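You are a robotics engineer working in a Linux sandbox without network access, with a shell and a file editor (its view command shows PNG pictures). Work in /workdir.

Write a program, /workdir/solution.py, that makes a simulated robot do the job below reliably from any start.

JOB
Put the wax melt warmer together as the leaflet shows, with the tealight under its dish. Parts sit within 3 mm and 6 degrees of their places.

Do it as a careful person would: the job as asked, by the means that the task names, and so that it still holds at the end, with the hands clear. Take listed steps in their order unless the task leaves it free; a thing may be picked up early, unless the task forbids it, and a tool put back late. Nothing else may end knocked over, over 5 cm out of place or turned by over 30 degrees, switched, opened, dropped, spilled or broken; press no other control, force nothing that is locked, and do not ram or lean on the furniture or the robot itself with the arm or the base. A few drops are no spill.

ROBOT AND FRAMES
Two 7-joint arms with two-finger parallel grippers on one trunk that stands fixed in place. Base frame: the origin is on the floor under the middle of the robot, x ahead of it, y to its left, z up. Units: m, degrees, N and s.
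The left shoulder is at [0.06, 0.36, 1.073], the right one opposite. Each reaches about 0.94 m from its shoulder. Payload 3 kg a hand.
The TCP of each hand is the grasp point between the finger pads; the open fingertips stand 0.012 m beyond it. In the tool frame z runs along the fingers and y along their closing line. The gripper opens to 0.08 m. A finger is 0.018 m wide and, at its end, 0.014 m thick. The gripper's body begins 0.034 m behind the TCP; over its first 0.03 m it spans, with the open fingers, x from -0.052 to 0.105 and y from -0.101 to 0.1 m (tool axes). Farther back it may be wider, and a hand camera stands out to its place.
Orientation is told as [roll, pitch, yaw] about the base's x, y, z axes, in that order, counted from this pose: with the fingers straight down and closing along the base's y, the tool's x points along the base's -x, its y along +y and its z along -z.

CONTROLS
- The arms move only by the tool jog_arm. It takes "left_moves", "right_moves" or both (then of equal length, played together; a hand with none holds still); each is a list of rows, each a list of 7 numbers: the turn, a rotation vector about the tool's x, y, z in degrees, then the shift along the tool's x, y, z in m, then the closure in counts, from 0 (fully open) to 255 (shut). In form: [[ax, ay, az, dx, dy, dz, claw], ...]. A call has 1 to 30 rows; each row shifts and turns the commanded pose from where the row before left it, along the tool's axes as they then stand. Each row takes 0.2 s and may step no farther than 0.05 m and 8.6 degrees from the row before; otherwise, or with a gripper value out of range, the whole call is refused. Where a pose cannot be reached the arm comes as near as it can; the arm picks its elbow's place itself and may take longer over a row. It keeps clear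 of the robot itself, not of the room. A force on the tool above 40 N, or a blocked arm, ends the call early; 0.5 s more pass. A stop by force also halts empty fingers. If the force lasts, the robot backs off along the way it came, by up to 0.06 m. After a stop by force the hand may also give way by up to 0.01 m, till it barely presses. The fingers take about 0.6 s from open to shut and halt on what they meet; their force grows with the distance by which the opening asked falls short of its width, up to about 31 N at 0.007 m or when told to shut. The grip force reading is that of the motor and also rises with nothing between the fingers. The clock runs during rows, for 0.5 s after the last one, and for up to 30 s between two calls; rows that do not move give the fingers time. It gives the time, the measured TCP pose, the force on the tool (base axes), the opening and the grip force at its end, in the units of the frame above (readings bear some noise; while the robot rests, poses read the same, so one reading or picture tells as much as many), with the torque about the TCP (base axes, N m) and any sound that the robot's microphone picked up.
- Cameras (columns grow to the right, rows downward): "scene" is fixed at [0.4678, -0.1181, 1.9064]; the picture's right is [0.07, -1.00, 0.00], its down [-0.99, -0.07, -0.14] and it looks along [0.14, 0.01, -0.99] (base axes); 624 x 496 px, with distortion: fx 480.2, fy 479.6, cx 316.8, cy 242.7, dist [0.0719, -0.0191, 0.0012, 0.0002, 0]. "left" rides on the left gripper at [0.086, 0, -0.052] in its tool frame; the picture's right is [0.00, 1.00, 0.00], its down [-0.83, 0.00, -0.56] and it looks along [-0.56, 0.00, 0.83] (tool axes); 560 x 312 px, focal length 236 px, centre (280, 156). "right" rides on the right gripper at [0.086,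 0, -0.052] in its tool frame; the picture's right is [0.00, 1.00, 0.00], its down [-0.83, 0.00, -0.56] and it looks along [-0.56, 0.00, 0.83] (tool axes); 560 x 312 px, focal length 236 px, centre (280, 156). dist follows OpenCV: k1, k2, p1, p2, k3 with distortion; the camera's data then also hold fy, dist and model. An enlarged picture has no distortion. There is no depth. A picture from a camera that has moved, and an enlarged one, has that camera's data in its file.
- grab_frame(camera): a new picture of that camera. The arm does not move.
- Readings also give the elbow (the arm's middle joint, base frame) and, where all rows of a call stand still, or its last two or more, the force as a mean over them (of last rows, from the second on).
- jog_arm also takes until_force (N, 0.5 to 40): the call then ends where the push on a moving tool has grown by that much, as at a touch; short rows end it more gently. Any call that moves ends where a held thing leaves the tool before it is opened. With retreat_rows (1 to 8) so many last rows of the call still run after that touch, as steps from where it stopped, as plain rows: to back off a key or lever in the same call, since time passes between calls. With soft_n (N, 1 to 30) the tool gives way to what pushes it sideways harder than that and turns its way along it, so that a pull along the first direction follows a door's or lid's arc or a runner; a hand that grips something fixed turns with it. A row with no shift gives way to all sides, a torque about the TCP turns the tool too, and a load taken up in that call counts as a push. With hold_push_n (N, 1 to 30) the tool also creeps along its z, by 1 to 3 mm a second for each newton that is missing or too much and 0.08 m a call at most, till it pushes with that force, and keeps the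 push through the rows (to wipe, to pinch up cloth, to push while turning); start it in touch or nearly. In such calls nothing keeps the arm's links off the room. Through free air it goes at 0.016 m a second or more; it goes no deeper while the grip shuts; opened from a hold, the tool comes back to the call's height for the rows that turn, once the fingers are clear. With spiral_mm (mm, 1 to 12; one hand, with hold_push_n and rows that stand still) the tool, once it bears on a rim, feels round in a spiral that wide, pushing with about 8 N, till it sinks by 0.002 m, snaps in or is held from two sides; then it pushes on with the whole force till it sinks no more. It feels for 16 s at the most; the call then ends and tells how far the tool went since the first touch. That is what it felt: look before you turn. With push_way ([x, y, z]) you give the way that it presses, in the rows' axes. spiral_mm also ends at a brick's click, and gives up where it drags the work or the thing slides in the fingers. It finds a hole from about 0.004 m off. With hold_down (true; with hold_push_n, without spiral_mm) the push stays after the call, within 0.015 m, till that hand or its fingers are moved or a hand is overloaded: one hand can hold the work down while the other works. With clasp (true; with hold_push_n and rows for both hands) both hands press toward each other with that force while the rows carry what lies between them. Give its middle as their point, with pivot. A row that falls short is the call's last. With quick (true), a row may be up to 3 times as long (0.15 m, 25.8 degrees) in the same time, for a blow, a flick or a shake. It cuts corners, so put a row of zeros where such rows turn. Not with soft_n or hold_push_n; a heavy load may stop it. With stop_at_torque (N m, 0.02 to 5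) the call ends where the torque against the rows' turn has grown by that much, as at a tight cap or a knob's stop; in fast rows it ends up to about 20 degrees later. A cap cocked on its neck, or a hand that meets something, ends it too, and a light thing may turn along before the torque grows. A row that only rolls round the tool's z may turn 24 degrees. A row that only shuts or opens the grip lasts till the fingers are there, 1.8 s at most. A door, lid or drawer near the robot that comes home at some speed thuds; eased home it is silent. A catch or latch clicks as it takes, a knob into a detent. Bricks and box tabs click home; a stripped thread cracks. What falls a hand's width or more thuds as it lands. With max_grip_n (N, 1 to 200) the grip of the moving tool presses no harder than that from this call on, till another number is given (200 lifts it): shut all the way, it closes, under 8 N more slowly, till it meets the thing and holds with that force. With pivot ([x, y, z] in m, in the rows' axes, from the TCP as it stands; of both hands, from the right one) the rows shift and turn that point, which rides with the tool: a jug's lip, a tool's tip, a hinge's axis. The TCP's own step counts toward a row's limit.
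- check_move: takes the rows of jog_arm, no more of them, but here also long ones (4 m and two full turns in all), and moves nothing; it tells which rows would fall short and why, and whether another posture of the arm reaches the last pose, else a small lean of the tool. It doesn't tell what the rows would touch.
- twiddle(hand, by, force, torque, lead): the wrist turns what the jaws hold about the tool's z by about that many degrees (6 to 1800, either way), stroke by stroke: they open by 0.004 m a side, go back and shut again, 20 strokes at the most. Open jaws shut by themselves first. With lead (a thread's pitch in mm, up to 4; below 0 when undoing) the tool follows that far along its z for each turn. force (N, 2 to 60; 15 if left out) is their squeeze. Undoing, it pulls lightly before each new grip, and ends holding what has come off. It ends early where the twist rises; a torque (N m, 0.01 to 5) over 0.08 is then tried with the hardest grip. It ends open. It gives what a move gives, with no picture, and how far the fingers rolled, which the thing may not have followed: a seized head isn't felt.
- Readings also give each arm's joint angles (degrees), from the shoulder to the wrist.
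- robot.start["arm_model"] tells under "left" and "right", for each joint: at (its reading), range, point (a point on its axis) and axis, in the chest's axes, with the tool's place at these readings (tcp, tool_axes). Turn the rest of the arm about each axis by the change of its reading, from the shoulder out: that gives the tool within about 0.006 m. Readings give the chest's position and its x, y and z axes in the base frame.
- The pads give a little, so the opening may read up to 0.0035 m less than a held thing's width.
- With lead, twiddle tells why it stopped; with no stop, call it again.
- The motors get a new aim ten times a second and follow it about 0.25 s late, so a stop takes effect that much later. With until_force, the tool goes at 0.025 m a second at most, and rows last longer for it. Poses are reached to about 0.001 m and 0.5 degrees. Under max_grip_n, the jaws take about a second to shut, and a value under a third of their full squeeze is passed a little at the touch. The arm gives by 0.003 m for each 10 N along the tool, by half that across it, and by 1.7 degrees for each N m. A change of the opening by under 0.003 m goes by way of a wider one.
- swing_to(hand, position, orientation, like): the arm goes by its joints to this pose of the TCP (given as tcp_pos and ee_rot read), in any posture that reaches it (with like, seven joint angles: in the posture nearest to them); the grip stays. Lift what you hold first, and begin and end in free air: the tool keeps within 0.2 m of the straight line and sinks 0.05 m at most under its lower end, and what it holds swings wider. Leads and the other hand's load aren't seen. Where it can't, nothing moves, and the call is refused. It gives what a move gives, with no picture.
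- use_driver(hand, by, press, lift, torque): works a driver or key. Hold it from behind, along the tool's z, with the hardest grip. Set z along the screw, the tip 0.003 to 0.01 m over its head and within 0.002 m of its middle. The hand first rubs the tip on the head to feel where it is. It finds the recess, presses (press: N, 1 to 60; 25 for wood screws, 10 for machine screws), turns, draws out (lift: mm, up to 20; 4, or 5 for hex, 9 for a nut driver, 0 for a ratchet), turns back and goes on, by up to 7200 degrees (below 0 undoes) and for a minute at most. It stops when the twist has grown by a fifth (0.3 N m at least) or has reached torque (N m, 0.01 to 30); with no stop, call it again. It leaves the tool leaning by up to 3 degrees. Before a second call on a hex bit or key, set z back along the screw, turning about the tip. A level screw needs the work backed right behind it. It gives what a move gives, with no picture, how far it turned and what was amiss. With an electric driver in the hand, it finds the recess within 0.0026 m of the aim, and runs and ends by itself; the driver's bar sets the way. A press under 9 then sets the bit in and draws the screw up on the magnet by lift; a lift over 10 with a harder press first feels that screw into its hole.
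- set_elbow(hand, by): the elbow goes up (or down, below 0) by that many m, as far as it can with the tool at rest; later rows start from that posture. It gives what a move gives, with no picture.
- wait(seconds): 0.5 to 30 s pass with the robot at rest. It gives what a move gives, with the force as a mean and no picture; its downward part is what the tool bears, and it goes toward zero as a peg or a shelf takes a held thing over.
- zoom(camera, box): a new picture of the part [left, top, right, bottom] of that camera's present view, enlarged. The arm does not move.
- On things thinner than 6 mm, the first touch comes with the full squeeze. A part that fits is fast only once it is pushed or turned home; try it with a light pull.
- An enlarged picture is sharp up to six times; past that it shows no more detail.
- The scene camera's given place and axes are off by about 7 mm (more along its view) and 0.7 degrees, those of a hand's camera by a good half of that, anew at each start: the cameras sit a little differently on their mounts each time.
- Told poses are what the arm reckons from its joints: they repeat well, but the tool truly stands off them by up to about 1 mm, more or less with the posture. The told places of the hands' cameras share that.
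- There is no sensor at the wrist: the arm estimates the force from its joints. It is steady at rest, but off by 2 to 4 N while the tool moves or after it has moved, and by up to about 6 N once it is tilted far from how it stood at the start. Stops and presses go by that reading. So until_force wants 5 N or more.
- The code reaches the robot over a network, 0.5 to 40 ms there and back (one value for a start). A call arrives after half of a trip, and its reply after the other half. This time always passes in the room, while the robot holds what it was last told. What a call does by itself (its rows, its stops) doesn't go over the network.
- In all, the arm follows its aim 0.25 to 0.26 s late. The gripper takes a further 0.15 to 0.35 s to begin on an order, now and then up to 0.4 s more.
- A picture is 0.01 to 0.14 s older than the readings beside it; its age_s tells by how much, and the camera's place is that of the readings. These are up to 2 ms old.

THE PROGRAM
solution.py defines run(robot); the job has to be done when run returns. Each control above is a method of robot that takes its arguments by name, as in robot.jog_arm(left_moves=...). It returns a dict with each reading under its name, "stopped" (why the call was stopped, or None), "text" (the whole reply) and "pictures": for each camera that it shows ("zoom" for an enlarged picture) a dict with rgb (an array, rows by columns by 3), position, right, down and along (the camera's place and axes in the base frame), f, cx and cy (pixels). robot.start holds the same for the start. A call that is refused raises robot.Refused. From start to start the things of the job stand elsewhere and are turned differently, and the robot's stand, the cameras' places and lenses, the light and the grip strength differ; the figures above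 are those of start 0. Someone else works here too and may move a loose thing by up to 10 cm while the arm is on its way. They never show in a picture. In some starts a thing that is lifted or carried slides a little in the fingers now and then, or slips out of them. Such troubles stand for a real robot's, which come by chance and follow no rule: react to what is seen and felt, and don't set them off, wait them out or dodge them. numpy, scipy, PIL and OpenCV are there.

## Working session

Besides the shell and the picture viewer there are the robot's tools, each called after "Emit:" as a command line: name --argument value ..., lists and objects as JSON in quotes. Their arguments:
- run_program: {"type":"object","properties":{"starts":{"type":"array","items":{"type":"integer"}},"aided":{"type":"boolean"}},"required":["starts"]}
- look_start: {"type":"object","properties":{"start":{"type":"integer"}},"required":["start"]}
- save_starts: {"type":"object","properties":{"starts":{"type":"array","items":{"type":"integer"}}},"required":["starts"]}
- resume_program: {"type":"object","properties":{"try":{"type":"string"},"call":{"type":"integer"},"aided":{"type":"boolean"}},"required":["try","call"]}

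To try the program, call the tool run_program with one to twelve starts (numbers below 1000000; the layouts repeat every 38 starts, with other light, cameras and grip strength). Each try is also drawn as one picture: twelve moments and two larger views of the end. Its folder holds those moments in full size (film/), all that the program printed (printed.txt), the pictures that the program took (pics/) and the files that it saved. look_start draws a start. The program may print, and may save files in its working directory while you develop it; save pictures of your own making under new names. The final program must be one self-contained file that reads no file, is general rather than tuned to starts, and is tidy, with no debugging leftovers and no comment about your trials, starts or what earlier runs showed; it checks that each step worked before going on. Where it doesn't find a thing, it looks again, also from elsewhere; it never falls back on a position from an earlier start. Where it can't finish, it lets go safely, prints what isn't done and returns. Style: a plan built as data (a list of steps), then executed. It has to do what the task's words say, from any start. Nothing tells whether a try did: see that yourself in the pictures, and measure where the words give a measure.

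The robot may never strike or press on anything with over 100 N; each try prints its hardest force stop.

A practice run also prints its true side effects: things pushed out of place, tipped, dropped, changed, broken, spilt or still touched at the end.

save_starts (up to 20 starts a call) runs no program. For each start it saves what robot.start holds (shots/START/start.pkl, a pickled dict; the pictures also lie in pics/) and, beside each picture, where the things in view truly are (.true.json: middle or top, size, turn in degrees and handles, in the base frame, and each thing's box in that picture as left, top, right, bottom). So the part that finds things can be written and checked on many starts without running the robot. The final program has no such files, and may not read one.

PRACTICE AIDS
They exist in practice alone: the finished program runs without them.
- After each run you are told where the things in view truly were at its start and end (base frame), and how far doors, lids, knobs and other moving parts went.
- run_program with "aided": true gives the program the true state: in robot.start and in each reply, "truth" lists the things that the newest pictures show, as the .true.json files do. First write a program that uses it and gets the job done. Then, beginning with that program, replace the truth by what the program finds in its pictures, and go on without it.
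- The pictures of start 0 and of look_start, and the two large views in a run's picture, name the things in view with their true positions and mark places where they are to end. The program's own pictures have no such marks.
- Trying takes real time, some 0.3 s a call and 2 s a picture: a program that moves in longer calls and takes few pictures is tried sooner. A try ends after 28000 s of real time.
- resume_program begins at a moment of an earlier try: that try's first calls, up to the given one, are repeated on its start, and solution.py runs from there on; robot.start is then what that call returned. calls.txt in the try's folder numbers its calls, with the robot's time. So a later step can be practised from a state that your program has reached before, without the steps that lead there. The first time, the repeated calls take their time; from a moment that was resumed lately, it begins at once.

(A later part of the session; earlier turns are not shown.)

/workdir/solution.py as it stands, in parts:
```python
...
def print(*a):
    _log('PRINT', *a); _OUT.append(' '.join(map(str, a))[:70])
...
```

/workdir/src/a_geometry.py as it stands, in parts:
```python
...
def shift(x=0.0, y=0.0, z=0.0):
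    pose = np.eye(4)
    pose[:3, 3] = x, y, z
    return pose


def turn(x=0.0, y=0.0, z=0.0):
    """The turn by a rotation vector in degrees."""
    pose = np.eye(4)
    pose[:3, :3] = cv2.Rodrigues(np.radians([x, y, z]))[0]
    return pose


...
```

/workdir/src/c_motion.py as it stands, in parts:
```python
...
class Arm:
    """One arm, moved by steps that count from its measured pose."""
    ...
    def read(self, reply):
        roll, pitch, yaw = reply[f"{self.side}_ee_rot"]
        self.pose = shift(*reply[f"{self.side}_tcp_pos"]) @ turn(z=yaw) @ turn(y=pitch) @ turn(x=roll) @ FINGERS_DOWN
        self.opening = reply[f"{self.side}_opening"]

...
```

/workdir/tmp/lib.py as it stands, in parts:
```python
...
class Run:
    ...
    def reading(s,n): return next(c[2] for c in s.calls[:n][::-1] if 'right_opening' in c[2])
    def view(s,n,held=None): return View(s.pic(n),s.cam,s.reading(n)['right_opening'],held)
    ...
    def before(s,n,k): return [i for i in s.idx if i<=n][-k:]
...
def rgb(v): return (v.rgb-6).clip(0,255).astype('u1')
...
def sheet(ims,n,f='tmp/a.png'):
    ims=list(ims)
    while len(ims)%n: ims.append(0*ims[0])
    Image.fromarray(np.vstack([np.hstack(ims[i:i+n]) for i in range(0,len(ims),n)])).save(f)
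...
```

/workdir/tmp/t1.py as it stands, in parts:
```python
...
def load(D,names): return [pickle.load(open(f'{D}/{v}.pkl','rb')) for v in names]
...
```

```bash
cd /workdir && cat src/b_vision.py; cat tmp/lib.py tmp/lg
```

```text
# ---------------------------------------------------------------------------------------- pictures

class Camera:
    """What has been learnt about the hand camera: how it sits on its mount, and its colour cast."""

    def __init__(self):
        self.offset = np.zeros(6)
        self.cast = None

    @property
    def correction(self):
        return small_motion(self.offset)


def small_motion(vector):
    """The pose for a shift (m) and a rotation vector (radians)."""
    return shift(*vector[:3]) @ turn(*np.degrees(vector[3:]))


def sample(image, pixels):
    flat = pixels.reshape(len(pixels), -1, 2).astype(np.float32)
    values = cv2.remap(image, flat, None, cv2.INTER_LINEAR, borderMode=cv2.BORDER_REPLICATE)
    return values.reshape(pixels.shape[:-1] + image.shape[2:])


def depth_inside(polygon, pixels):
    """How far the pixels lie inside a convex polygon; negative outside."""
    normals = outward_normals(polygon)
    return ((polygon * normals).sum(1) - pixels @ normals.T).min(1)


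def outward_normals(polygon):
    normals = unit((np.roll(polygon, -1, 0) - polygon)[:, ::-1] * [1, -1])
    return normals * np.sign(((polygon - polygon.mean(0)) * normals).sum())


def hull_order(pixels):
    return cv2.convexHull(pixels.astype(np.float32), returnPoints=False)[:, 0]


class View:
    """A picture of the hand camera, with a map for each tone that the parts are told apart by."""

    def __init__(self, picture, camera, opening, held=None):
        self.camera, self.opening, self.held = camera, opening, held
        self.told = shift(*picture["position"])
        self.told[:3, :3] = np.column_stack([picture["right"], picture["down"], picture["along"]])
        self.focal = float(picture["f"])
        self.centre = np.array([picture["cx"], picture["cy"]]) - 0.5
        self.rgb = cv2.GaussianBlur(np.asarray(picture["rgb"], np.float32), (0, 0), 0.7) + 6
        self.tones = self.read_tones()
        self.greenness = 3 * (self.rgb[..., 1:2] - self.rgb[..., :1] / np.exp(camera.cast[0]))

    def read_tones(self):
        logs = np.log(self.rgb)
        colour = logs[..., :2] - logs[..., 1:]
        light = self.rgb.mean(2)
        low, high = np.percentile(light, [65, 95])
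        counter = (light >= low) & (light <= high)
        if self.camera.cast is None:
            self.camera.cast = np.median(colour[counter], 0)
        red, yellow = np.moveaxis(colour - self.camera.cast, 2, 0)
        light = light / np.median(light[counter])
        brass = ramp(yellow - 1.3 * red, 0.10, 0.26) * ramp(red, -0.02, 0.04)
        plain = ramp(yellow, 0.16, 0.06) * ramp(red - yellow, -0.20, -0.10)
        return {"brass": brass,
                "wood": ramp(red, 0.08, 0.15) * ramp(yellow, 0.10, 0.20) * (1 - brass),
                "green": ramp(red, -0.06, -0.14) * ramp(yellow - red, 0.08, 0.16),
                "black": ramp(light, 0.42, 0.28) * plain,
                "grey": ramp(light, 0.92, 0.76) * ramp(light, 0.30, 0.42) * plain,
                "wax": ramp(yellow + red, 0.045, 0.10) * ramp(red, 0.12, 0.07) * ramp(light, 0.45, 0.65),
                "shade": -4 * np.log(light)}

    @property
    def pose(self):
        return self.told @ self.camera.correction

    @property
    def tool(self):
        return self.told @ inv(CAMERA_MOUNT)

    def project(self, points):
        local = carry(inv(self.pose), points)
        return self.centre + self.focal * local[..., :2] / np.maximum(local[..., 2:], 0.005)

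    def rays(self, pixels):
        return np.column_stack([(pixels - self.centre) / self.focal, np.ones(len(pixels))]) @ self.pose[:3, :3].T

    @cached_property
    def clear(self):
        """1 where the picture shows the room; 0 on the fingers and along its border."""
        mask = np.zeros(self.rgb.shape[:2], np.float32)
        mask[3:-3, 3:-3] = 1
        signs = np.array(list(product((-1, 1), repeat=3)))
        for box in finger_boxes(self.opening):
            corners = self.project(carry(self.tool, box[:3] + signs * (box[3:6] + box[6] + 0.001)))
            cv2.fillConvexPoly(mask, corners[hull_order(corners)].round().astype(np.int32), 0)
        return mask

    def shows(self, points, covers=(), owner=None):
        """Which of the owner's points are hidden neither by the hand and its load nor by the covering things."""
        shown = sample(self.clear, self.project(points)) > 0.5
        for cover in (*covers, self.held):
            if cover is not None and cover is not owner:
                shown &= ~cover.hides(self.pose[:3, 3], points)
        return shown


# ----------------------------------------------------------------------------------- outline fitting

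def trace(view, points):
    """Points on the outline of a convex point set, denser where it bends; their outward normals; that outline."""
    pixels = view.project(points)
    order = hull_order(pixels)
    points, polygon = points[order], pixels[order]
    normals = outward_normals(polygon)
    lengths = norm(np.roll(polygon, -1, 0) - polygon, axis=1)
    lengths += np.minimum(10 * norm(np.roll(normals, -1, 0) - np.roll(normals, 1, 0), axis=1), 3 * lengths)
    ends = np.cumsum(lengths)
    count = int(np.clip(ends[-1] / 6, 8, 160))
    along = (np.arange(count) + 0.5) * ends[-1] / count
    side = np.searchsorted(ends, along)
    share = ((ends[side] - along) / lengths[side])[:, None]
    return share * points[side] + (1 - share) * np.roll(points, -1, 0)[side], normals[side], polygon


def trace_union(view, pieces):
    traces = [trace(view, piece) for piece in pieces]
    for points, normals, own in traces:
        keep = np.ones(len(points), bool)
        for *_, polygon in traces:
            if polygon is not own:
                keep &= depth_inside(polygon, view.project(points)) < -1
        yield points[keep], normals[keep]


def trace_opening(view, pose, radius, low, high, x=0.0, y=0.0):
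    """The outline of what can be seen through a round opening."""
    traces = [trace(view, carry(pose, circle(radius, z, 48, x, y))) for z in {low, high}]
    for (points, normals, _), (*_, other) in zip(traces, traces[::-1]):
        keep = depth_inside(other, view.project(points)) > -0.01
        yield points[keep], normals[keep]


def outline(thing, view):
    """The edges that the thing shows, as (points, normals, the tone that falls off along the normals)."""
    shape, pose = thing.shape, thing.pose
    pieces = [carry(pose, np.vstack([circle(r, z, 72) for r, z in section])) for section in shape.sections]
    tone = {BASE: "shade", TEALIGHT: None}.get(shape, shape.tone)
    edges = [(*edge, tone) for edge in trace_union(view, pieces)]
    if shape is LEG and thing.axis[2] > 0.95:       # its foot may be hidden in the rack
        edges = [(points[above], normals[above], tone) for points, normals, _ in edges
                 for above in [points[:, 2] > COUNTER + RACK_HEIGHT + 0.002]]
    facing = unit(view.pose[:3, 3] - thing.middle) @ thing.axis
    if shape is TEALIGHT and facing > 0.25:
        edges += [(*edge, "wax") for edge in trace_opening(view, pose, *WAX)]
    if shape.bore:
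        edges += [(points, -normals, tone)
                  for points, normals in trace_opening(view, pose, shape.bore, *shape.holes[1:])]
    for x, y, _ in LEG_CIRCLE if shape.holes else ():
        radius, low, high = shape.holes
        through = shape.bore and unit(view.pose[:3, 3] - carry(pose, (x, y, 0))) @ thing.axis > 0.78
        edges += [(points, -normals if through else normals, "shade")
                  for points, normals in trace_opening(view, pose, radius, low if through else high, high, x, y)]
    return [edge for edge in edges if len(edge[0])]


def pad_outline(view):
    for side in (1, -1):
        ends = carry(view.tool, (PAD_EDGES + [0, view.opening / 2, 0]) * [1, side, 1])
        for start, end in ends:
            along = unit(view.project(end) - view.project(start))
            yield np.linspace(start, end, 8), np.tile(side * along[::-1] * [1, -1], (8, 1)), "shade"


def match_edges(view, edges, reach, covers=(), owner=None):
    """Search up to reach (m) across the model's edges for those in the picture.

    Gives a row for each model point in view: the point, the normal of the plane through the camera and
    the edge found, the point's distance from that plane (nan if none is found), and a pixel's size there.
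    With covers None, not even the fingers hide anything.
    """
    rows, eye = [np.empty((0, 8))], view.pose
    for points, normals, tone in edges:
        pixels = view.project(points)
        shown = np.ones(len(pixels), bool) if covers is None else view.shows(points, covers, owner)
        if not shown.any():
            continue
        points, normals, pixels = points[shown], normals[shown], pixels[shown]
        size = (points - eye[:3, 3]) @ eye[:3, 2] / view.focal
        span = np.clip(reach / size.mean(), 2.5, 60)
        steps = np.arange(-np.ceil(span) - 2.5, np.ceil(span) + 2.6, 0.5)
        lines = pixels[:, None] + steps[:, None] * normals[:, None]
        colours = sample(view.greenness if tone == "green" else view.rgb, lines)
        slope = norm(colours[:, 5:-3] - colours[:, 3:-5], axis=2)
        before, peak, after, steps = slope[:, :-2], slope[:, 1:-1], slope[:, 2:], steps[5:-5]
        fall = np.ones_like(peak)
        if tone:
            level = sample(view.tones[tone], lines)
            fall = np.minimum(level[:, :-10] - level[:, 10:], 1)
        score = fall * peak / (peak + 12) * np.exp(-0.5 * (steps / span) ** 2)
        score *= (peak >= before) & (peak > after) & (peak > 3) & (fall > 0.3)
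        best = np.arange(len(points)), score.argmax(1)
        bend = np.maximum(2 * peak[best] - before[best] - after[best], 1e-6)
        offset = steps[best[1]] + np.clip(0.25 * (after[best] - before[best]) / bend, -0.25, 0.25)
        found = pixels + offset[:, None] * normals
        planes = unit(np.cross(view.rays(found), view.rays(found + normals[:, ::-1] * [1, -1])))
        miss = np.where(score[best] > 0, ((points - eye[:3, 3]) * planes).sum(1), np.nan)
        rows.append(np.column_stack([points, planes, miss, size]))
    return np.vstack(rows)


def equations(rows, reach, *frames):
    """Robustly weighted misses, and how they change with a small motion in each of the frames."""
    rows = rows[np.isfinite(rows[:, 6])]
    miss, size = rows[:, 6], rows[:, 7]
    spread = np.maximum(reach / 3, 0.7 * size)
    weight = 1 / (1 + (miss / spread) ** 2) / np.hypot(size, 0.0005)
    slopes = []
    for frame in frames:
        planes = rows[:, 3:6] @ frame[:3, :3]
        slopes.append(np.hstack([planes, np.cross(carry(inv(frame), rows[:, :3]), planes)]) * weight[:, None])
    return miss * weight, *slopes


def freedom(x, y, z, about_x, about_y, about_z):
    """How far a fit may be expected to move a thing, in mm and degrees."""
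    return np.r_[np.array([x, y, z]) / 1000, np.radians([about_x, about_y, about_z])]


ANY_WAY = freedom(20, 20, 20, 20, 20, 10)
LEVEL = freedom(20, 20, 3, 0.005, 0.005, 10)
SLIDING = freedom(1, 1, 0.01, 0.005, 0.005, 0.2)
IN_HAND = freedom(0.4, 1, 2, 1, 3, 1)
MOUNT_PLAY = freedom(4, 4, 4, 0.4, 0.4, 0.4)
WIDE = (0.012, 0.010, 0.007, 0.005, 0.003, 0.002, 0.0015, 0.0015)
NARROW = WIDE[3:]


def agreement(things, views, covers=()):
    """The share of the things' visible outline that the pictures bear out, by edges of their own tone if any."""
    rows = []
    for thing, view in product(things, views):
        edges = outline(thing, view)
        own = [edge for edge in edges if edge[2] == thing.shape.tone]
        rows.append(match_edges(view, own or edges, 0.0015, covers, thing))
    *_, miss, size = np.vstack(rows).T
    return np.sum(abs(miss) < np.maximum(0.001, size)) / max(len(miss), 20)


def match_thing(thing, view, reach, covers):
    rows = match_edges(view, outline(thing, view), reach, covers, thing)
    if thing.shape is LEG:          # so thin that its width in a picture must not count as a sign of its distance
        across = unit(np.cross(thing.axis, view.pose[:3, 3] - thing.middle))
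        share = rows[:, 3:6] @ across
        rows[abs(share) > 0.98, 3:6] = np.outer(share[abs(share) > 0.98], across)
    return rows


def fit(things, views, play, reaches=NARROW, frame=None, covers=()):
    """Move the things as one body until their outlines lie on the pictures' edges; gives the agreement."""
    frame = shift(*things[0].middle) if frame is None else frame
    local = [inv(frame) @ thing.pose for thing in things]
    total = np.zeros(6)
    for reach in reaches:
        matrix, vector = np.diag(play ** -2), total * play ** -2
        for view, thing in product(views, things):
            miss, slope = equations(match_thing(thing, view, reach, covers), reach, frame)
            matrix, vector = matrix + slope.T @ slope, vector + slope.T @ miss
        step = -np.linalg.solve(matrix, vector)
        total, frame = total + step, frame @ small_motion(step)
        for thing, pose in zip(things, local):
            thing.pose = frame @ pose
    return agreement(things, views, covers)


def calibrate(camera, pad_views, sightings=(), reaches=NARROW):
    """Fit the camera's mount to the open pads and to things, each given with its views from several sides."""
    for reach in reaches:
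        size = 6 + 6 * len(sightings)
        matrix = np.diag(np.r_[MOUNT_PLAY, np.tile(LEVEL, len(sightings))] ** -2)
        vector = np.r_[camera.offset * MOUNT_PLAY ** -2, np.zeros(size - 6)]
        for view in pad_views:
            miss, slope = equations(match_edges(view, pad_outline(view), reach, None), reach, view.pose)
            matrix[:6, :6] += slope.T @ slope
            vector[:6] -= slope.T @ miss
        for index, (thing, views) in enumerate(sightings, 1):
            columns = np.r_[0:6, 6 * index:6 * index + 6]
            for view in views:
                rows = match_edges(view, outline(thing, view), reach)
                miss, by_camera, by_thing = equations(rows, reach, view.pose, shift(*thing.middle))
                slope = np.hstack([-by_camera, by_thing])
                matrix[np.ix_(columns, columns)] += slope.T @ slope
                vector[columns] += slope.T @ miss
        steps = -np.linalg.solve(matrix, vector).reshape(-1, 6)
        camera.offset = camera.offset + steps[0]
        for (thing, _), step in zip(sightings, steps[1:]):
            thing.pose = shift(*thing.middle) @ small_motion(step) @ shift(*-thing.middle) @ thing.pose


def turn_to_holes(thing, views, covers=()):
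    """Turn the base or the ring about its axis to where the pictures show its three holes."""
    shape = thing.shape
    points = carry(thing.pose, circle(norm(LEG_CIRCLE[0]), np.mean(shape.holes[1:]), 360))
    score = np.zeros(360)
    for view in views:
        shade = np.where(view.shows(points, covers, thing), sample(view.tones["shade"], view.project(points)), np.nan)
        for level in (shade, -shade) if shape.bore else (shade,):
            score += np.nan_to_num(np.clip(level - np.maximum(np.roll(level, 10), np.roll(level, -10)), 0, 2))
    score = sum(np.roll(score, step) for step in range(-3, 4)).reshape(3, 120).sum(0)
    thing.pose = thing.pose @ turn(z=wrap(score.argmax(), 120))


# ----------------------------------------------------------------------------------------- searching

class Space:
    """The room over the counter as cells, each with the tones that the views agree on there."""
    CELL = 0.003
    XS = np.arange(0.40, 1.16, CELL)
    YS = np.arange(-0.72, 0.28, CELL)
    ZS = COUNTER + np.arange(0.004, 0.125, 0.005)

    def __init__(self, views):
        self.views = views
        self.seen = [self.spread(view, self.uncovered(view)) > 127 for view in views]
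        self.count = np.sum(self.seen, 0, dtype=np.uint8)

    @staticmethod
    def uncovered(view):
        rows, columns = view.clear.shape
        pixels = np.stack(np.meshgrid(np.arange(0, columns, 4), np.arange(0, rows, 4)), -1) + 1.5
        shown = view.shows(view.pose[:3, 3] + view.rays(pixels.reshape(-1, 2))).reshape(pixels.shape[:2])
        return cv2.resize(shown.astype(np.float32), (columns, rows))

    def spread(self, view, image):
        """An image's values (0 to 1, as bytes) at all cells, indexed [z, x, y]."""
        lens = np.array([[view.focal, 0, view.centre[0]], [0, view.focal, view.centre[1]], [0, 0, 1]])
        to_pixels = lens @ inv(view.pose)[:3]
        image = (255 * image).astype(np.uint8)
        return np.stack([cv2.warpPerspective(
            image, to_pixels @ [[0, self.CELL, self.XS[0]], [self.CELL, 0, self.YS[0]], [0, 0, z], [0, 0, 1]],
            (len(self.YS), len(self.XS)), flags=cv2.INTER_LINEAR | cv2.WARP_INVERSE_MAP) for z in self.ZS])

    def tone(self, name):
        total = np.zeros(self.count.shape, np.float32)
        for view, seen in zip(self.views, self.seen):
            total += self.spread(view, view.tones[name]) * seen
        return total / 255 / np.maximum(self.count, 2.5).astype(np.float32)

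    def points(self, cells):
        return np.stack([self.XS[cells[1]], self.YS[cells[2]], self.ZS[cells[0]]], -1)

    def spots(self, shape):
        """The middles of patches of the shape's tone and size, the best first."""
        half = int((shape.radius + 0.016) / self.CELL)
        radii = np.hypot(*np.mgrid[-half:half + 1, -half:half + 1]) * self.CELL
        body = (radii <= shape.radius) & (radii >= shape.radius - 0.024)
        around = ~body & (radii <= half * self.CELL)
        kernel = (body / body.sum() - around / around.sum()).astype(np.float32)
        score = np.stack([cv2.filter2D(layer ** 2, -1, kernel) for layer in self.tone(shape.tone)])
        if shape is BASE:
            score[abs(self.ZS - COUNTER - BASE.height / 2) > 0.004] = 0
        while score.max() > 0.12:
            cell = np.unravel_index(score.argmax(), score.shape)
            yield self.points(cell)
            score[:, max(cell[1] - half, 0):cell[1] + half, max(cell[2] - half, 0):cell[2] + half] = 0

    def find_base(self, riders, allowed):
        """The warmer base, given the parts that it bears in its own frame; None if it is not seen."""
        telling = [BASE] + [rider.shape for rider in riders if rider.shape is RING]
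        spots = [islice(filter(allowed, islice(self.spots(shape), 12)), 4) for shape in telling[::-1]]
        best, best_score = None, 0.4
        for spot, aside in product(chain(*spots), [np.zeros(3), *circle(0.014, 0.0, 6)]):
            base = Thing(BASE, shift(*(spot + aside)[:2], COUNTER))
            for reaches in (WIDE, NARROW):
                covers = [Thing(rider.shape, base.pose @ rider.pose) for rider in riders]
                turn_to_holes(base, self.views, covers)
                score = fit([base], self.views, LEVEL, reaches, covers=covers)
            if score > best_score and abs(base.pose[2, 3] - COUNTER) < 0.008:
                best, best_score = base, score
            if best_score > 0.7:
                break
        return best

    def find_round(self, shape, allowed, covers):
        """The tealight, ring or dish, upright or else lying in any way; None if it is not seen."""
        spots = list(islice(filter(allowed, islice(self.spots(shape), 12)), 4))
        leaning = [(turn(z=way) @ turn(y=tilt))[:3, 2] for tilt, step in ((180, 360), (25, 60), (55, 45), (90, 30))
                   for way in range(0, 360, step)]
        best, best_score = None, 0.4
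        for spot, axis in [*product(spots, [UP]), *product(spots[:2], leaning)]:
            thing = thing_at(shape, spot - axis * shape.height / 2 * (shape is TEALIGHT), axis)
            score = fit([thing], self.views, ANY_WAY, WIDE, covers=covers)
            if score > best_score and thing.skin[:, 2].min() > COUNTER - 0.008:
                best, best_score = thing, score
            if best_score > 0.7:
                break
        return best

    def find_legs(self, count, allowed, covers=()):
        """Up to count legs, standing or lying."""
        brass = self.tone("brass")
        cloud, weights = self.points(np.nonzero(brass > 0.6)), brass[brass > 0.6] ** 6
        left = allowed(cloud)
        random = np.random.default_rng(0)
        found = []
        for _ in range(count + 3):
            cloud, weights = cloud[left], weights[left]
            if len(cloud) < 15:
                break
            starts, ends = random.choice(cloud, (2, 300), p=weights / weights.sum())
            ends[:60, :2] = starts[:60, :2]
            offsets = cloud - (starts + ends)[:, None] / 2
            along = (offsets * unit(ends - starts)[:, None]).sum(2)
            near = ((offsets ** 2).sum(2) - along ** 2 < 0.006 ** 2) & (abs(along) < 0.06)
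            left = ~near[(near @ weights).argmax()]
            rod = cloud[~left]
            axis = np.linalg.svd(rod - rod.mean(0), full_matrices=False)[2][0]
            axis = axis if axis[2] > 0 else -axis
            along = (rod - rod.mean(0)) @ axis
            tries = [thing_at(LEG, rod.mean(0) + axis * middle, axis)
                     for middle in (along.max() - LEG.height / 2, along.min() + LEG.height / 2)]
            if tilt_of(axis) < 20:
                tries.append(Thing(LEG, shift(*rod.mean(0)[:2], COUNTER + 0.005)))
            scores = [fit([leg], self.views, ANY_WAY, WIDE, covers=covers) for leg in tries]
            score, leg = max(scores), tries[int(np.argmax(scores))]
            if score > 0.45 and all(other.distance(leg.middle) > 0.003 for _, other in found):
                found.append((score, leg))
                left &= leg.distance(cloud) > 0.006
        return [leg for _, leg in sorted(found, key=lambda pair: -pair[0])[:count]]

    def find_wood(self):
        """Points on the leg rack, which is broad and tall, and on the low bars of the ring's rest."""
        wood, brass = self.tone("wood"), self.tone("brass")
        rack = cv2.morphologyEx(((wood[4] + brass[4] > 0.8) & (wood[4] > 0.2)).astype(np.uint8),
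                                cv2.MORPH_CLOSE, np.ones((7, 7), np.uint8))
        rack = cv2.morphologyEx(rack, cv2.MORPH_OPEN, cv2.getStructuringElement(cv2.MORPH_ELLIPSE, (9, 9)))
        bars = (wood[2] > 0.25) & (wood[2] + brass[2] + self.tone("black")[2] > 0.8)
        layers = [(rack, RACK_HEIGHT), (rack, 0.019), (bars | rack, 0.014), (bars | rack, 0.006)]
        return np.vstack([np.column_stack([self.XS[i], self.YS[j], np.full(len(i), COUNTER + height)])
                          for mask, height in layers for i, j in [np.nonzero(mask)]])

    def find_leaflet(self):
        """The pose of the leaflet's face: x up its slope, y to the left, z out of it.  None if it is not seen."""
        tones = {name: self.tone(name) for name in ("green", "black")}
        best, best_score = None, 0.45
        for yaw in range(-30, 31, 2):
            face = turn(z=yaw) @ turn(y=-LEAFLET_SLOPE)
            score = 0
            for name, up, left, radius in LEAFLET_MARKS:
                for x, y, z in carry(face, circle(radius, 0.0, 8, up, left)):
                    layer = tones[name][abs(self.ZS - COUNTER - z).argmin()]
                    score = score + np.roll(layer, (-round(x / self.CELL), -round(y / self.CELL)), (0, 1))
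            score = score / (8 * len(LEAFLET_MARKS))
            if score.max() > best_score:
                i, j = np.unravel_index(score.argmax(), score.shape)
                best, best_score = shift(self.XS[i], self.YS[j], COUNTER) @ face, score.max()
        return best


import glob,sys,os,json
from PIL import Image
exec(compile(open('/workdir/solution.py').read() if '_Rec' in open('/workdir/solution.py').read() else open('/workdir/solution.py').read()+open('/workdir/dev/wrap.py').read(),'solution.py','exec'));P=builtins.print
SH=_SH
class Run:
    def __init__(s,D):
        s.D=D=D if '/' in D else 'runs/'+D;s.start,s.calls=pickle.load(open(D+'/calls.pkl','rb'))
        files=sorted(f for f in glob.glob(D+'/pics/*.png') if not os.path.basename(f).startswith('000'))
        s.idx=[i+1 for i,c in enumerate(s.calls) if c[0] in('grab_frame','zoom')];s.files=dict(zip(s.idx,files))
        s.cam=Camera();s.log=open(D+'/log.txt').read().split('\n');s.view(s.idx[0])
        for l in s.log:
            if ' calibrate ' in l:
                v=[float(x) for p in l.split('[')[1:3] for x in p.split(']')[0].split()];s.cam.offset=freedom(*v)
    def pic(s,n):
        p=dict(list(s.calls[n-1][2]['pictures'].values())[0]);p['rgb']=np.array(Image.open(s.files[n]).convert('RGB'));return p
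    def reading(s,n): return next(c[2] for c in s.calls[:n][::-1] if 'right_opening' in c[2])
    def view(s,n,held=None): return View(s.pic(n),s.cam,s.reading(n)['right_opening'],held)
    def views(s,a,b): return [s.view(n) for n in s.idx if a<=n<=b]
    def before(s,n,k): return [i for i in s.idx if i<=n][-k:]
    def truth(s,ns):
        T={}
        for n in ns:
            for t in s.calls[n-1][2].get('truth') or []: T[t['name'],tuple(np.round(t['centre'],2))]=t
        return list(T.values())
    def events(s,w): return [(int(l.split()[0]),l) for l in s.log if len(l.split())>2 and l.split()[2]==w]
    def surveys(s):
        out=[];cur=[]
        for n in s.idx+[None]:
            if n and s.calls[n-1][0]=='grab_frame' and s.reading(n)['right_tcp_pos'][2]>1.12: cur.append(n)
            else:
                if len(cur)>=3: out.append(cur)
                cur=[]
        return out
def mk(t): return Thing(SH[t['name']],shift(*t['centre'][:2],t['foot_top_z'][0])@turn(z=t['yaw']+90))
def overlay(v,things,size=400,edges=None,covers=(),pad=1.2):
    E=edges if edges is not None else [e for t in things for e in outline(t,v)]
    r=match_edges(v,E,.0015,covers,things and things[0]);uv=v.project(r[:,:3])
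    al=v.project(np.vstack([e[0] for e in E])).clip(0,[560,312]);c=(al.min(0)+al.max(0))/2;k=size/(np.ptp(al,axis=0).max()*pad)
    M=np.array([[k,0,size/2-k*c[0]],[0,k,size/2-k*c[1]]]);im=cv2.warpAffine((255*((v.rgb-6).clip(0,255)/255)**.7).astype('u1'),M,(size,size),flags=cv2.INTER_CUBIC)
    for (u,w),m,s in zip(uv,r[:,6],r[:,7]):
        col=(255,0,255) if np.isnan(m) else (0,255,0) if abs(m)<max(.0005,.5*s) else (255,0,0) if m>0 else (0,80,255)
        cv2.circle(im,(int(16*(k*u+M[0,2])),int(16*(k*w+M[1,2]))),20,col,-1,cv2.LINE_AA,4)
    return im
def rgb(v): return (v.rgb-6).clip(0,255).astype('u1')
def tone(v,*n): return np.dstack([(v.tones[k]*255).astype('u1') for k in (n*3)[:3]])
def sheet(ims,n,f='tmp/a.png'):
    ims=list(ims)
    while len(ims)%n: ims.append(0*ims[0])
    Image.fromarray(np.vstack([np.hstack(ims[i:i+n]) for i in range(0,len(ims),n)])).save(f)
class Replay:
    class Refused(Exception): pass
    def __init__(s,r): s.r=r;s.start=r.start;s.n=0
    def __getattr__(s,name):
        def call(**k):
            c=s.r.calls[s.n];s.n+=1
            assert c[0]==name,('diverged',s.n,c[0],name)
            if isinstance(c[2],str): raise s.Refused(c[2])
            q=dict(c[2])
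            if s.n in s.r.files: q['pictures']={list(q['pictures'])[0]:s.r.pic(s.n)}
            return q
        return call
def replay(D):
    run(Replay(Run(D)),False);return _L
#!/bin/bash
# lg run pattern [width]
grep -E "$2" /workdir/runs/$1/log.txt | grep -v "changed by as much" | sed -E 's/ \([0-9.]+s\)//; s/\[ +/[/g; s/  +/ /g' | cut -c1-${3:-200}
```

```bash
cd /workdir && tmp/lg 010_start9 "." 210 | awk 'NR>20' | head -45
```

```text
113 167.0 choose [705.1 -98.6 993. ] yaw52 tilt0 s0.621 -> [799.3 -271.1 995.5] yaw6 tilt0 s0.669 | 
122 177.9 lower [705.9 -98.9 993.6] yaw52 tilt0 s0.621 | 
126 181.1 pick leg@[705 -98 964] t0.2/0 e[1.2 -0.5 0. ] off[0.9 -0.5 0.7] open 0.0093 | l0.97 l1.00
129 187.6 measure_load leg@[800 -272 994] t0.6/1 e[0.7 -0.9 -0.3] slid [0. -1.1 0.1] [0.3 0.1 -0. ] TRUE slid [0.2 -1.3 -0.2 -0.2] | l1.00
133 193.8 lower [799.7 -270.5 995.7] yaw6 tilt0 s0.670 foot [-25.4 -42.9 5.4] | 
136 197.5 put_in base@[827 -229 921] t0.0/0 e[0.7 -1. 0.5] y-0.1 | b0.85
144 209.6 inspect base@[827 -229 922] t0.0/0 e[0.6 -1.4 0.5] y-0.3; tealight@[826 -230 937] t1.0/0 e[0.5 -1. 0.3]; leg@[877 -232 966] t0.3/0 e[0.6 -1.2 0.1]; leg@[799 -271 966] t0.3/0 e[-0.1 -1.1 0. ] | b0.87 b
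150 219.5 examine leg@[700 -49 964] t0.2/0 e[0.3 -1.1 -0. ] | l0.99 l0.99 l0.99 l0.90 l0.99 l0.55 l0.57 l0.58 l0.65 l0.59 l0.99 l1.00 l0.99
151 219.5 choose [699.9 -49.2 992.9] yaw20 tilt8 s0.606 -> [803.7 -185. 995.5] yaw30 tilt8 s0.659 | 
160 231.2 lower [699.8 -48.5 993.3] yaw20 tilt8 s0.605 | 
164 234.5 pick leg@[701 -49 964] t0.2/0 e[0.6 -0.6 -0. ] off[-0.3 0.2 0.6] open 0.0093 | l0.88 l0.92
167 240.5 TRUTH MOVED leg rack [0.704, -0.098, 0.923] -84.0 -> [0.742, -0.177, 0.923] -136.0 0
167 240.5 measure_load leg@[806 -187 1005] t0.6/17 e[6.3 -12.1 20.4] TRUE slid [2.2 12.7 20.3 -2. ] | l0.04
167 240.5 put_in base@[827 -229 922] t0.0/0 e[0.6 -1.4 0.5] y-0.3 | 
167 240.5 PRINT Setback: the brass leg has shifted in the fingers
168 242.9 put_down | 
168 242.9 PRINT Setback: the fingers do not hold the brass leg
204 303.2 inspect base@[827 -229 922] t0.0/0 e[0.5 -1.4 0.8] y-0.3; tealight@[826 -230 937] t1.0/0 e[0.5 -1. 0.4]; leg@[877 -232 966] t0.4/0 e[0.6 -1.1 0.4]; leg@[799 -271 966] t0.2/0 e[-0.2 -1. -0.1] | b0.76 b
204 303.2 survey base@[827 -229 922] t0.0/0 e[0.5 -1.4 0.8] y-0.3; tealight@[826 -230 937] t1.0/0 e[0.5 -1. 0.4]; leg@[877 -232 966] t0.4/0 e[0.6 -1.1 0.4]; leg@[799 -271 966] t0.2/0 e[-0.2 -1. -0.1]; dish@[815
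204 303.2 PRINT Setback: no brass leg is to be seen
224 332.3 text: right hand out of reach, approached as far as the arm can: row 10 (row 10: joint 1 at its end (1 is at the shoulder); short by 0.007 m and 2.0 degrees)
238 360.4 inspect base@[826 -228 920] t0.0/0 e[0.4 -0.1 -1.3] y-0.2; tealight@[826 -229 935] t0.7/0 e[0.2 0.3 -1.5]; leg@[876 -231 964] t0.3/0 e[0.2 0. -1.9]; leg@[799 -270 964] t0.3/0 e[-0.2 0.1 -2. ] | b0.71 
238 360.4 survey base@[826 -228 920] t0.0/0 e[0.4 -0.1 -1.3] y-0.2; tealight@[826 -229 935] t0.7/0 e[0.2 0.3 -1.5]; leg@[876 -231 964] t0.3/0 e[0.2 0. -1.9]; leg@[799 -270 964] t0.3/0 e[-0.2 0.1 -2. ]; dish@[81
238 360.4 PRINT Setback: no brass leg is to be seen
258 390.2 text: right hand out of reach, approached as far as the arm can: row 9 (row 9: joint 1 at its end (1 is at the shoulder); short by 0.013 m and 6.0 degrees)
258 390.2 survey base@[826 -228 920] t0.0/0 e[0.4 -0.1 -1.3] y-0.2; tealight@[826 -229 935] t0.7/0 e[0.2 0.3 -1.5]; leg@[876 -231 964] t0.3/0 e[0.2 0. -1.9]; leg@[799 -270 964] t0.3/0 e[-0.2 0.1 -2. ]; dish@[81
258 390.2 PRINT Setback: the arm fell short of a pose
277 418.9 text: right hand out of reach, approached as far as the arm can: row 8 (row 8: joint 1 at its end (1 is at the shoulder); short by 0.01 m and 6.0 degrees)
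277 418.9 survey base@[826 -228 920] t0.0/0 e[0.4 -0.1 -1.3] y-0.2; tealight@[826 -229 935] t0.7/0 e[0.2 0.3 -1.5]; leg@[876 -231 964] t0.3/0 e[0.2 0. -1.9]; leg@[799 -270 964] t0.3/0 e[-0.2 0.1 -2. ]; dish@[81
277 418.9 PRINT Setback: the arm fell short of a pose
296 447.1 text: right hand out of reach, approached as far as the arm can: row 10 (row 10: joint 1 at its end (1 is at the shoulder); short by 0.011 m and 5.0 degrees)
296 447.1 survey base@[826 -228 920] t0.0/0 e[0.4 -0.1 -1.3] y-0.2; tealight@[826 -229 935] t0.7/0 e[0.2 0.3 -1.5]; leg@[876 -231 964] t0.3/0 e[0.2 0. -1.9]; leg@[799 -270 964] t0.3/0 e[-0.2 0.1 -2. ]; dish@[81
296 447.1 PRINT Setback: the arm fell short of a pose
315 475.6 text: right hand out of reach, approached as far as the arm can: row 9 (row 9: joint 1 at its end (1 is at the shoulder); short by 0.01 m and 5.0 degrees)
315 475.6 survey base@[826 -228 920] t0.0/0 e[0.4 -0.1 -1.3] y-0.2; tealight@[826 -229 935] t0.7/0 e[0.2 0.3 -1.5]; leg@[876 -231 964] t0.3/0 e[0.2 0. -1.9]; leg@[799 -270 964] t0.3/0 e[-0.2 0.1 -2. ]; dish@[81
315 475.6 PRINT Setback: the arm fell short of a pose
315 475.6 PRINT Not done: stand the third leg in the base
315 475.6 PRINT Not done: lay the carrier ring on the legs' pins
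315 475.6 PRINT Not done: set the melt dish into the ring
```

```bash
cd /workdir && cat > tmp/x.py <<'E'
from lib import *
np.set_printoptions(precision=1)
def path(r,n):
    a=Arm.__new__(Arm);a.side='right';a.read(r.reading(n-1));p=a.pose
    out=[p[:3,3]*1e3]
    for row in r.calls[n-1][1]['right_moves']:
        p=p@shift(*row[3:6])@turn(*row[:3]);out.append(p[:3,3]*1e3)
    return np.array(out)
r=Run('010_start9')
for n in range(160,169):
    c=r.calls[n-1];P(n,c[0],{k:v for k,v in c[1].items() if k!='right_moves'},c[2].get('right_tcp_pos'),c[2].get('right_ft_force'),c[2].get('right_opening'),c[2].get('right_finger_force'))
P(path(r,165).round(0).tolist())
P(r.calls[160+1][2].get('truth'))
sheet([rgb(r.view(n)) for n in r.before(167,4)],2)
E
python tmp/x.py; tmp/lg 010_start2 "choose|pick|MOVED|measure_l|PRINT|text" 210 | head -24
```

```text
160 jog_arm {'until_force': 8.0} [0.6998, -0.0485, 0.9933] [-1.5, -0.3, -0.6] 0.0238 0.0
161 wait {'seconds': 0.5} [0.6999, -0.0485, 0.9934] [-1.5, -0.2, -1.0] 0.0238 0.0
162 grab_frame {'camera': 'right'} None None None None
163 jog_arm {'max_grip_n': 200} [0.6999, -0.0485, 0.9935] [-1.6, -0.2, -0.9] 0.0093 21.5
164 wait {'seconds': 0.5} [0.6999, -0.0485, 0.9935] [-1.4, -0.2, -0.9] 0.0093 21.8
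165 jog_arm {} [0.8052, -0.1872, 1.035] [-1.5, -0.6, 14.3] 0.007 22.0
166 wait {'seconds': 0.5} [0.8053, -0.1872, 1.0349] [-1.6, -0.8, 14.3] 0.007 22.0
167 grab_frame {'camera': 'right'} None None None None
168 jog_arm {} [0.8045, -0.1848, 1.1086] [-0.4, -0.4, -2.6] 0.0053 22.2
[[700.0, -48.0, 994.0], [700.0, -49.0, 996.0], [700.0, -49.0, 1004.0], [700.0, -49.0, 1014.0], [700.0, -49.0, 1023.0], [700.0, -49.0, 1031.0], [700.0, -49.0, 1034.0], [702.0, -51.0, 1034.0], [706.0, -57.0, 1034.0], [714.0, -67.0, 1034.0], [723.0, -79.0, 1034.0], [734.0, -93.0, 1034.0], [746.0, -109.0, 1034.0], [758.0, -125.0, 1034.0], [769.0, -140.0, 1034.0], [780.0, -154.0, 1034.0], [789.0, -166.0, 1034.0], [797.0, -176.0, 1034.0], [802.0, -183.0, 1034.0], [803.0, -185.0, 1034.0], [803.0, -185.0, 1031.0], [803.0, -185.0, 1027.0], [803.0, -185.0, 1024.0]]
[{'name': 'warmer base', 'centre': [0.826, -0.228, 0.921], 'size': [0.13, 0.13, 0.022], 'yaw': -93.0, 'tilt': 0, 'foot_top_z': [0.91, 0.932]}, {'name': 'white tealight', 'centre': [0.826, -0.229, 0.937], 'size': [0.038, 0.038, 0.022], 'yaw': 61.0, 'tilt': 0, 'foot_top_z': [0.926, 0.947]}, {'name': 'brass leg', 'centre': [0.7, -0.048, 0.964], 'size': [0.01, 0.01, 0.1], 'yaw': -84.0, 'tilt': 0, 'foot_top_z': [0.914, 1.014]}, {'name': 'brass leg', 'centre': [0.799, -0.27, 0.966], 'size': [0.01, 0.01, 0.1], 'yaw': -130.0, 'tilt': 0, 'foot_top_z': [0.916, 1.016]}, {'name': 'brass leg', 'centre': [0.876, -0.231, 0.966], 'size': [0.01, 0.01, 0.1], 'yaw': -93.0, 'tilt': 0, 'foot_top_z': [0.916, 1.016]}, {'name': 'carrier ring', 'centre': [0.873, -0.039, 0.928], 'size': [0.124, 0.124, 0.008], 'yaw': -94.0, 'tilt': 0, 'foot_top_z': [0.924, 0.932]}, {'name': 'melt dish', 'centre': [0.816, -0.422, 0.926], 'size': [0.082, 0.082, 0.032], 'yaw': 3.0, 'tilt': 0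, 'foot_top_z': [0.91, 0.942]}, {'name': 'leg rack', 'centre': [0.704, -0.098, 0.923], 'size': [0.15, 0.06, 0.026], 'yaw': -84.0, 'tilt': 0, 'foot_top_z': [0.91, 0.936]}, {'name': 'ring rest', 'centre': [0.873, -0.039, 0.917], 'size': [0.14, 0.096, 0.014], 'yaw': -94.0, 'tilt': 0, 'foot_top_z': [0.91, 0.924]}]
 38 62.5 choose [749.5 -396.9 929.2] yaw-1 tilt1 s0.607 -> [679.5 -276.2 944.5] yaw10 tilt0 s0.543 | 
 51 78.2 pick tealight@[750 -397 921] t0.6/0 e[-0.4 0.9 -0.1] off[0.1 -0.5 -0.1] open 0.0367 | t1.00 t0.88
 54 83.8 measure_load tealight@[679 -277 955] t0.5/1 e[-0.4 0.1 -0.2] slid [0.1 -0.2 0. ] [-0.3 -0.6 -0. ] TRUE slid [0.2 0.4 -0.1 -0.4] | t0.89
 74 112.6 choose [544.6 -73.9 992.5] yaw49 tilt0 s0.491 -> [660.6 -322.4 994.7] yaw-2 tilt0 s0.530 | 
 87 129.2 pick leg@[545 -74 964] t0.3/0 e[-0.2 1.1 -0.5] off[-0.5 0.2 0.2] open 0.0092 | l0.97 l1.00
 90 136.7 measure_load leg@[660 -322 992] t0.9/0 e[-0.2 0.7 -0.9] slid [0.4 0.7 0.2] [0. 0.7 0. ] TRUE slid [-0.5 0.9 -0.2 0. ] | l1.00
112 169.4 choose [542.9 -24.4 992.3] yaw52 tilt0 s0.516 -> [729.1 -269.4 994.7] yaw7 tilt0 s0.601 | 
122 182.8 pick leg@[543 -24 963] t0.2/0 e[-1. 0.9 -0.7] off[-0.1 0.3 0.5] open 0.0092 | l1.00 l1.00
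126 191.4 measure_load leg@[729 -269 994] t0.6/0 e[-0.6 0.3 -0.5] slid [-0.1 0.8 0. ] [-0.3 -0.1 -0. ] TRUE slid [-0.7 1.8 0.2 0.9] | l0.98
146 223.1 choose [541.2 25.7 992.4] yaw34 tilt0 s0.544 -> [648.8 -236.5 994.7] yaw33 tilt0 s0.530 | 
159 238.2 pick leg@[541 26 963] t0.2/0 e[-0.7 0.5 -0.6] off[0.4 1.2 -0.1] open 0.0092 | l0.97 l0.98
161 245.8 PRINT Setback: the fingers do not hold the brass leg
167 254.5 TRUTH MOVED leg rack [0.544, -0.025, 0.923] -88.0 -> [0.584, -0.189, 0.923] -178.0 0
185 284.3 PRINT Setback: no brass leg is to be seen
219 341.9 PRINT Setback: no brass leg is to be seen
239 371.7 text: right hand out of reach, approached as far as the arm can: row 9 (row 9: joint 1 at its end (1 is at the shoulder); short by 0.012 m and 6.0 degrees)
239 371.7 PRINT Setback: the arm fell short of a pose
258 400.3 text: right hand out of reach, approached as far as the arm can: row 8 (row 8: joint 1 at its end (1 is at the shoulder); short by 0.004 m and 2.0 degrees)
258 400.3 PRINT Setback: the arm fell short of a pose
277 428.9 text: right hand out of reach, approached as far as the arm can: row 9 (row 9: joint 1 at its end (1 is at the shoulder); short by 0.006 m and 3.0 degrees)
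277 428.9 PRINT Setback: the arm fell short of a pose
296 458.4 text: right hand out of reach, approached as far as the arm can: row 9 (row 9: joint 1 at its end (1 is at the shoulder); short by 0.006 m and 3.0 degrees)
296 458.4 PRINT Setback: the arm fell short of a pose
315 488.9 text: right hand out of reach, approached as far as the arm can: row 10 (row 10: joint 1 at its end (1 is at the shoulder); short by 0.008 m and 4.0 degrees)
```

View /workdir/tmp/a.png

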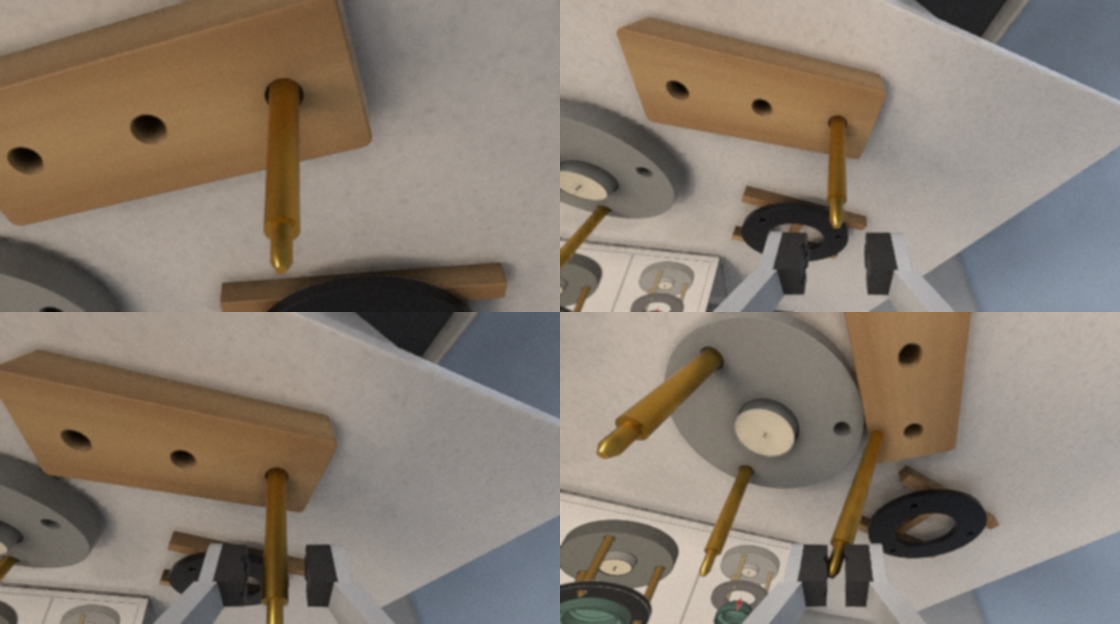

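```bash
cd /workdir && python - <<'E'
import pickle
s,c=pickle.load(open('runs/010_start9/calls.pkl','rb'))
r9=c[164][1]['right_moves']
s,c=pickle.load(open('runs/010_start2/calls.pkl','rb'))
print(c[159][0],len(c[159][1]['right_moves']))
r2=c[159][1]['right_moves']
open('solution.py','w').write('''
R9=%r
R2=%r
def run(robot):
    R=R9 if robot.start["right_tcp_pos"][0]>.6 else R2
    def show(r):
        t=robot.grab_frame(camera="right")["truth"]
        print(r["right_tcp_pos"],r["right_ee_rot"],r["right_ft_force"],r["right_opening"],[(x["name"],x["centre"],x["tilt"]) for x in t if x["name"]=="leg rack" or x["name"]=="brass leg" and x["centre"][1]>-.16])
    show(robot.jog_arm(right_moves=R[:6]))
    show(robot.jog_arm(right_moves=R[6:9]))
'''%(r9,r2))
E
sed -n 163,167p runs/010_start9/calls.txt | cut -c1-120
```

```text
jog_arm 30
163 233.4 s jog_arm
164 234.5 s wait
165 239.5 s jog_arm
166 240.5 s wait
167 240.5 s grab_frame
```

Emit:
resume_program --try "010_start9" --call 164 --aided true

```text
start 9: the program ran to its end; ended at 237 s after 4 calls; force stops 0; side effects: mw leg0 is still touched; picture: runs/011_start9/film.png
truly, at the start (base frame, m): warmer base middle [0.826, -0.228, 0.921], turned -93.0 degrees; white tealight middle [0.679, -0.315, 0.921], turned 69.0 degrees; brass leg middle [0.7, -0.048, 0.964], turned -84.0 degrees; brass leg middle [0.704, -0.098, 0.964], turned -84.0 degrees; brass leg middle [0.709, -0.148, 0.964], turned -84.0 degrees; carrier ring middle [0.873, -0.039, 0.928], turned -94.0 degrees; melt dish middle [0.816, -0.422, 0.926], turned 3.0 degrees; leg rack middle [0.704, -0.098, 0.923], turned -84.0 degrees; ring rest middle [0.873, -0.039, 0.917], turned -94.0 degrees
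truly, at the end (base frame, m): warmer base middle [0.826, -0.228, 0.921], turned -93.0 degrees; white tealight middle [0.826, -0.229, 0.937], turned 61.0 degrees; brass leg middle [0.713, -0.065, 0.983], turned -85.0 degrees; brass leg middle [0.799, -0.27, 0.966], turned -130.0 degrees; brass leg middle [0.876, -0.231, 0.966], turned -93.0 degrees; carrier ring middle [0.873, -0.039, 0.928], turned -94.0 degrees; melt dish middle [0.816, -0.422, 0.926], turned 3.0 degrees; leg rack middle [0.711, -0.112, 0.923], turned -91.0 degrees; ring rest middle [0.873, -0.039, 0.917], turned -94.0 degrees
[0.6996, -0.0491, 1.0333] [0.1, -8.3, 19.7] [-0.6, 0.0, -2.9] 0.0053 [('brass leg', [0.7, -0.048, 0.983], 1), ('leg rack', [0.704, -0.098, 0.923], 0)]
[0.7141, -0.0672, 1.0335] [0.4, -8.3, 21.1] [-1.7, 1.2, -0.6] 0.0053 [('brass leg', [0.713, -0.065, 0.983], 3), ('leg rack', [0.711, -0.112, 0.923], 0)]
```

Emit:
resume_program --try "010_start2" --call 159 --aided true

```text
start 2: the program ran to its end; ended at 241 s after 4 calls; force stops 0; side effects: mw leg0 is still touched; picture: runs/012_start2/film.png
truly, at the start (base frame, m): warmer base middle [0.68, -0.277, 0.921], turned -82.0 degrees; white tealight middle [0.75, -0.398, 0.921], turned -58.0 degrees; brass leg middle [0.542, 0.025, 0.964], turned -88.0 degrees; brass leg middle [0.544, -0.025, 0.964], turned -88.0 degrees; brass leg middle [0.545, -0.075, 0.964], turned -88.0 degrees; carrier ring middle [0.745, -0.08, 0.928], turned -86.0 degrees; melt dish middle [0.6, -0.433, 0.926], turned 53.0 degrees; leg rack middle [0.544, -0.025, 0.923], turned -88.0 degrees; ring rest middle [0.745, -0.08, 0.917], turned -86.0 degrees
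truly, at the end (base frame, m): warmer base middle [0.68, -0.277, 0.921], turned -82.0 degrees; white tealight middle [0.68, -0.277, 0.937], turned -48.0 degrees; brass leg middle [0.547, 0.012, 0.98], turned -104.0 degrees; brass leg middle [0.729, -0.271, 0.966], turned -132.0 degrees; brass leg middle [0.661, -0.323, 0.966], turned -138.0 degrees; carrier ring middle [0.745, -0.08, 0.928], turned -86.0 degrees; melt dish middle [0.6, -0.433, 0.926], turned 53.0 degrees; leg rack middle [0.546, -0.036, 0.923], turned -91.0 degrees; ring rest middle [0.745, -0.08, 0.917], turned -86.0 degrees
[0.5418, 0.0265, 1.0326] [0.1, -0.1, 33.9] [1.5, -0.3, -1.9] 0.0051 [('brass leg', [0.541, 0.025, 0.981], 1), ('leg rack', [0.544, -0.025, 0.923], 0)]
[0.5471, 0.0114, 1.0317] [0.2, -0.1, 33.9] [1.8, 1.0, -2.1] 0.0051 [('brass leg', [0.547, 0.012, 0.98], 2), ('leg rack', [0.546, -0.036, 0.923], 0)]
```

```bash
cd /workdir && cat > solution.py <<'E'
def run(robot):
    def show(r):
        t=robot.grab_frame(camera="right")["truth"]
        print(r["t"],r["right_tcp_pos"],r["right_ft_force"],r["right_opening"],r["right_finger_force"],r["stopped"],[(x["centre"][2],x["tilt"]) for x in t if x["name"]=="leg rack" or x["name"]=="brass leg" and x["centre"][1]>-.16])
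    for i in range(12):
        show(robot.jog_arm(right_moves=[[0,0,0,0,0,-.002,255]]*2))
E
```

```text
(no output)
```

Emit:
resume_program --try "010_start2" --call 159 --aided true

```text
start 2: the program ran to its end; ended at 250 s after 24 calls; force stops 0; side effects: mw leg0 is still touched; picture: runs/013_start2/film.png
truly, at the start (base frame, m): warmer base middle [0.68, -0.277, 0.921], turned -82.0 degrees; white tealight middle [0.75, -0.398, 0.921], turned -58.0 degrees; brass leg middle [0.542, 0.025, 0.964], turned -88.0 degrees; brass leg middle [0.544, -0.025, 0.964], turned -88.0 degrees; brass leg middle [0.545, -0.075, 0.964], turned -88.0 degrees; carrier ring middle [0.745, -0.08, 0.928], turned -86.0 degrees; melt dish middle [0.6, -0.433, 0.926], turned 53.0 degrees; leg rack middle [0.544, -0.025, 0.923], turned -88.0 degrees; ring rest middle [0.745, -0.08, 0.917], turned -86.0 degrees
truly, at the end (base frame, m): warmer base middle [0.68, -0.277, 0.921], turned -82.0 degrees; white tealight middle [0.68, -0.277, 0.937], turned -48.0 degrees; brass leg middle [0.541, 0.026, 1.003], turned -94.0 degrees; brass leg middle [0.729, -0.271, 0.966], turned -132.0 degrees; brass leg middle [0.661, -0.323, 0.966], turned -138.0 degrees; carrier ring middle [0.745, -0.08, 0.928], turned -86.0 degrees; melt dish middle [0.6, -0.433, 0.926], turned 53.0 degrees; leg rack middle [0.544, -0.025, 0.923], turned -88.0 degrees; ring rest middle [0.745, -0.08, 0.917], turned -86.0 degrees
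239.1 [0.542, 0.0267, 0.9965] [1.9, -0.1, -1.8] 0.0092 38.0 None [(0.968, 0), (0.923, 0)]
240.1 [0.5416, 0.0267, 1.0005] [2.9, 0.6, -2.2] 0.0099 0.1 None [(0.969, 0), (0.923, 0)]
241.0 [0.5416, 0.0265, 1.0043] [2.1, -0.1, -2.8] 0.0088 37.8 None [(0.967, 0), (0.923, 0)]
242.0 [0.5418, 0.0267, 1.0086] [1.0, -1.2, -1.4] 0.0088 38.1 None [(0.972, 0), (0.923, 0)]
243.0 [0.5416, 0.0266, 1.0119] [1.8, -0.7, -0.3] 0.0088 38.0 None [(0.975, 0), (0.923, 0)]
244.0 [0.5417, 0.0267, 1.0164] [1.7, -1.0, -1.0] 0.0088 38.2 None [(0.979, 0), (0.923, 0)]
244.9 [0.5416, 0.0266, 1.0204] [3.2, 0.0, -1.2] 0.0088 37.9 None [(0.984, 0), (0.923, 0)]
245.9 [0.5418, 0.0266, 1.0247] [2.3, -0.6, -1.8] 0.0088 38.0 None [(0.988, 0), (0.923, 0)]
246.9 [0.5417, 0.0265, 1.0281] [2.6, 0.2, -0.8] 0.0088 37.9 None [(0.991, 0), (0.923, 0)]
247.9 [0.5416, 0.0264, 1.0321] [-0.5, -0.7, -2.2] 0.0088 37.8 None [(0.995, 0), (0.923, 0)]
248.9 [0.5416, 0.0265, 1.0363] [1.6, -0.7, 0.8] 0.0088 38.1 None [(0.999, 0), (0.923, 0)]
249.8 [0.5415, 0.0264, 1.0401] [2.3, -0.5, -1.7] 0.0088 38.1 None [(1.003, 0), (0.923, 0)]
```

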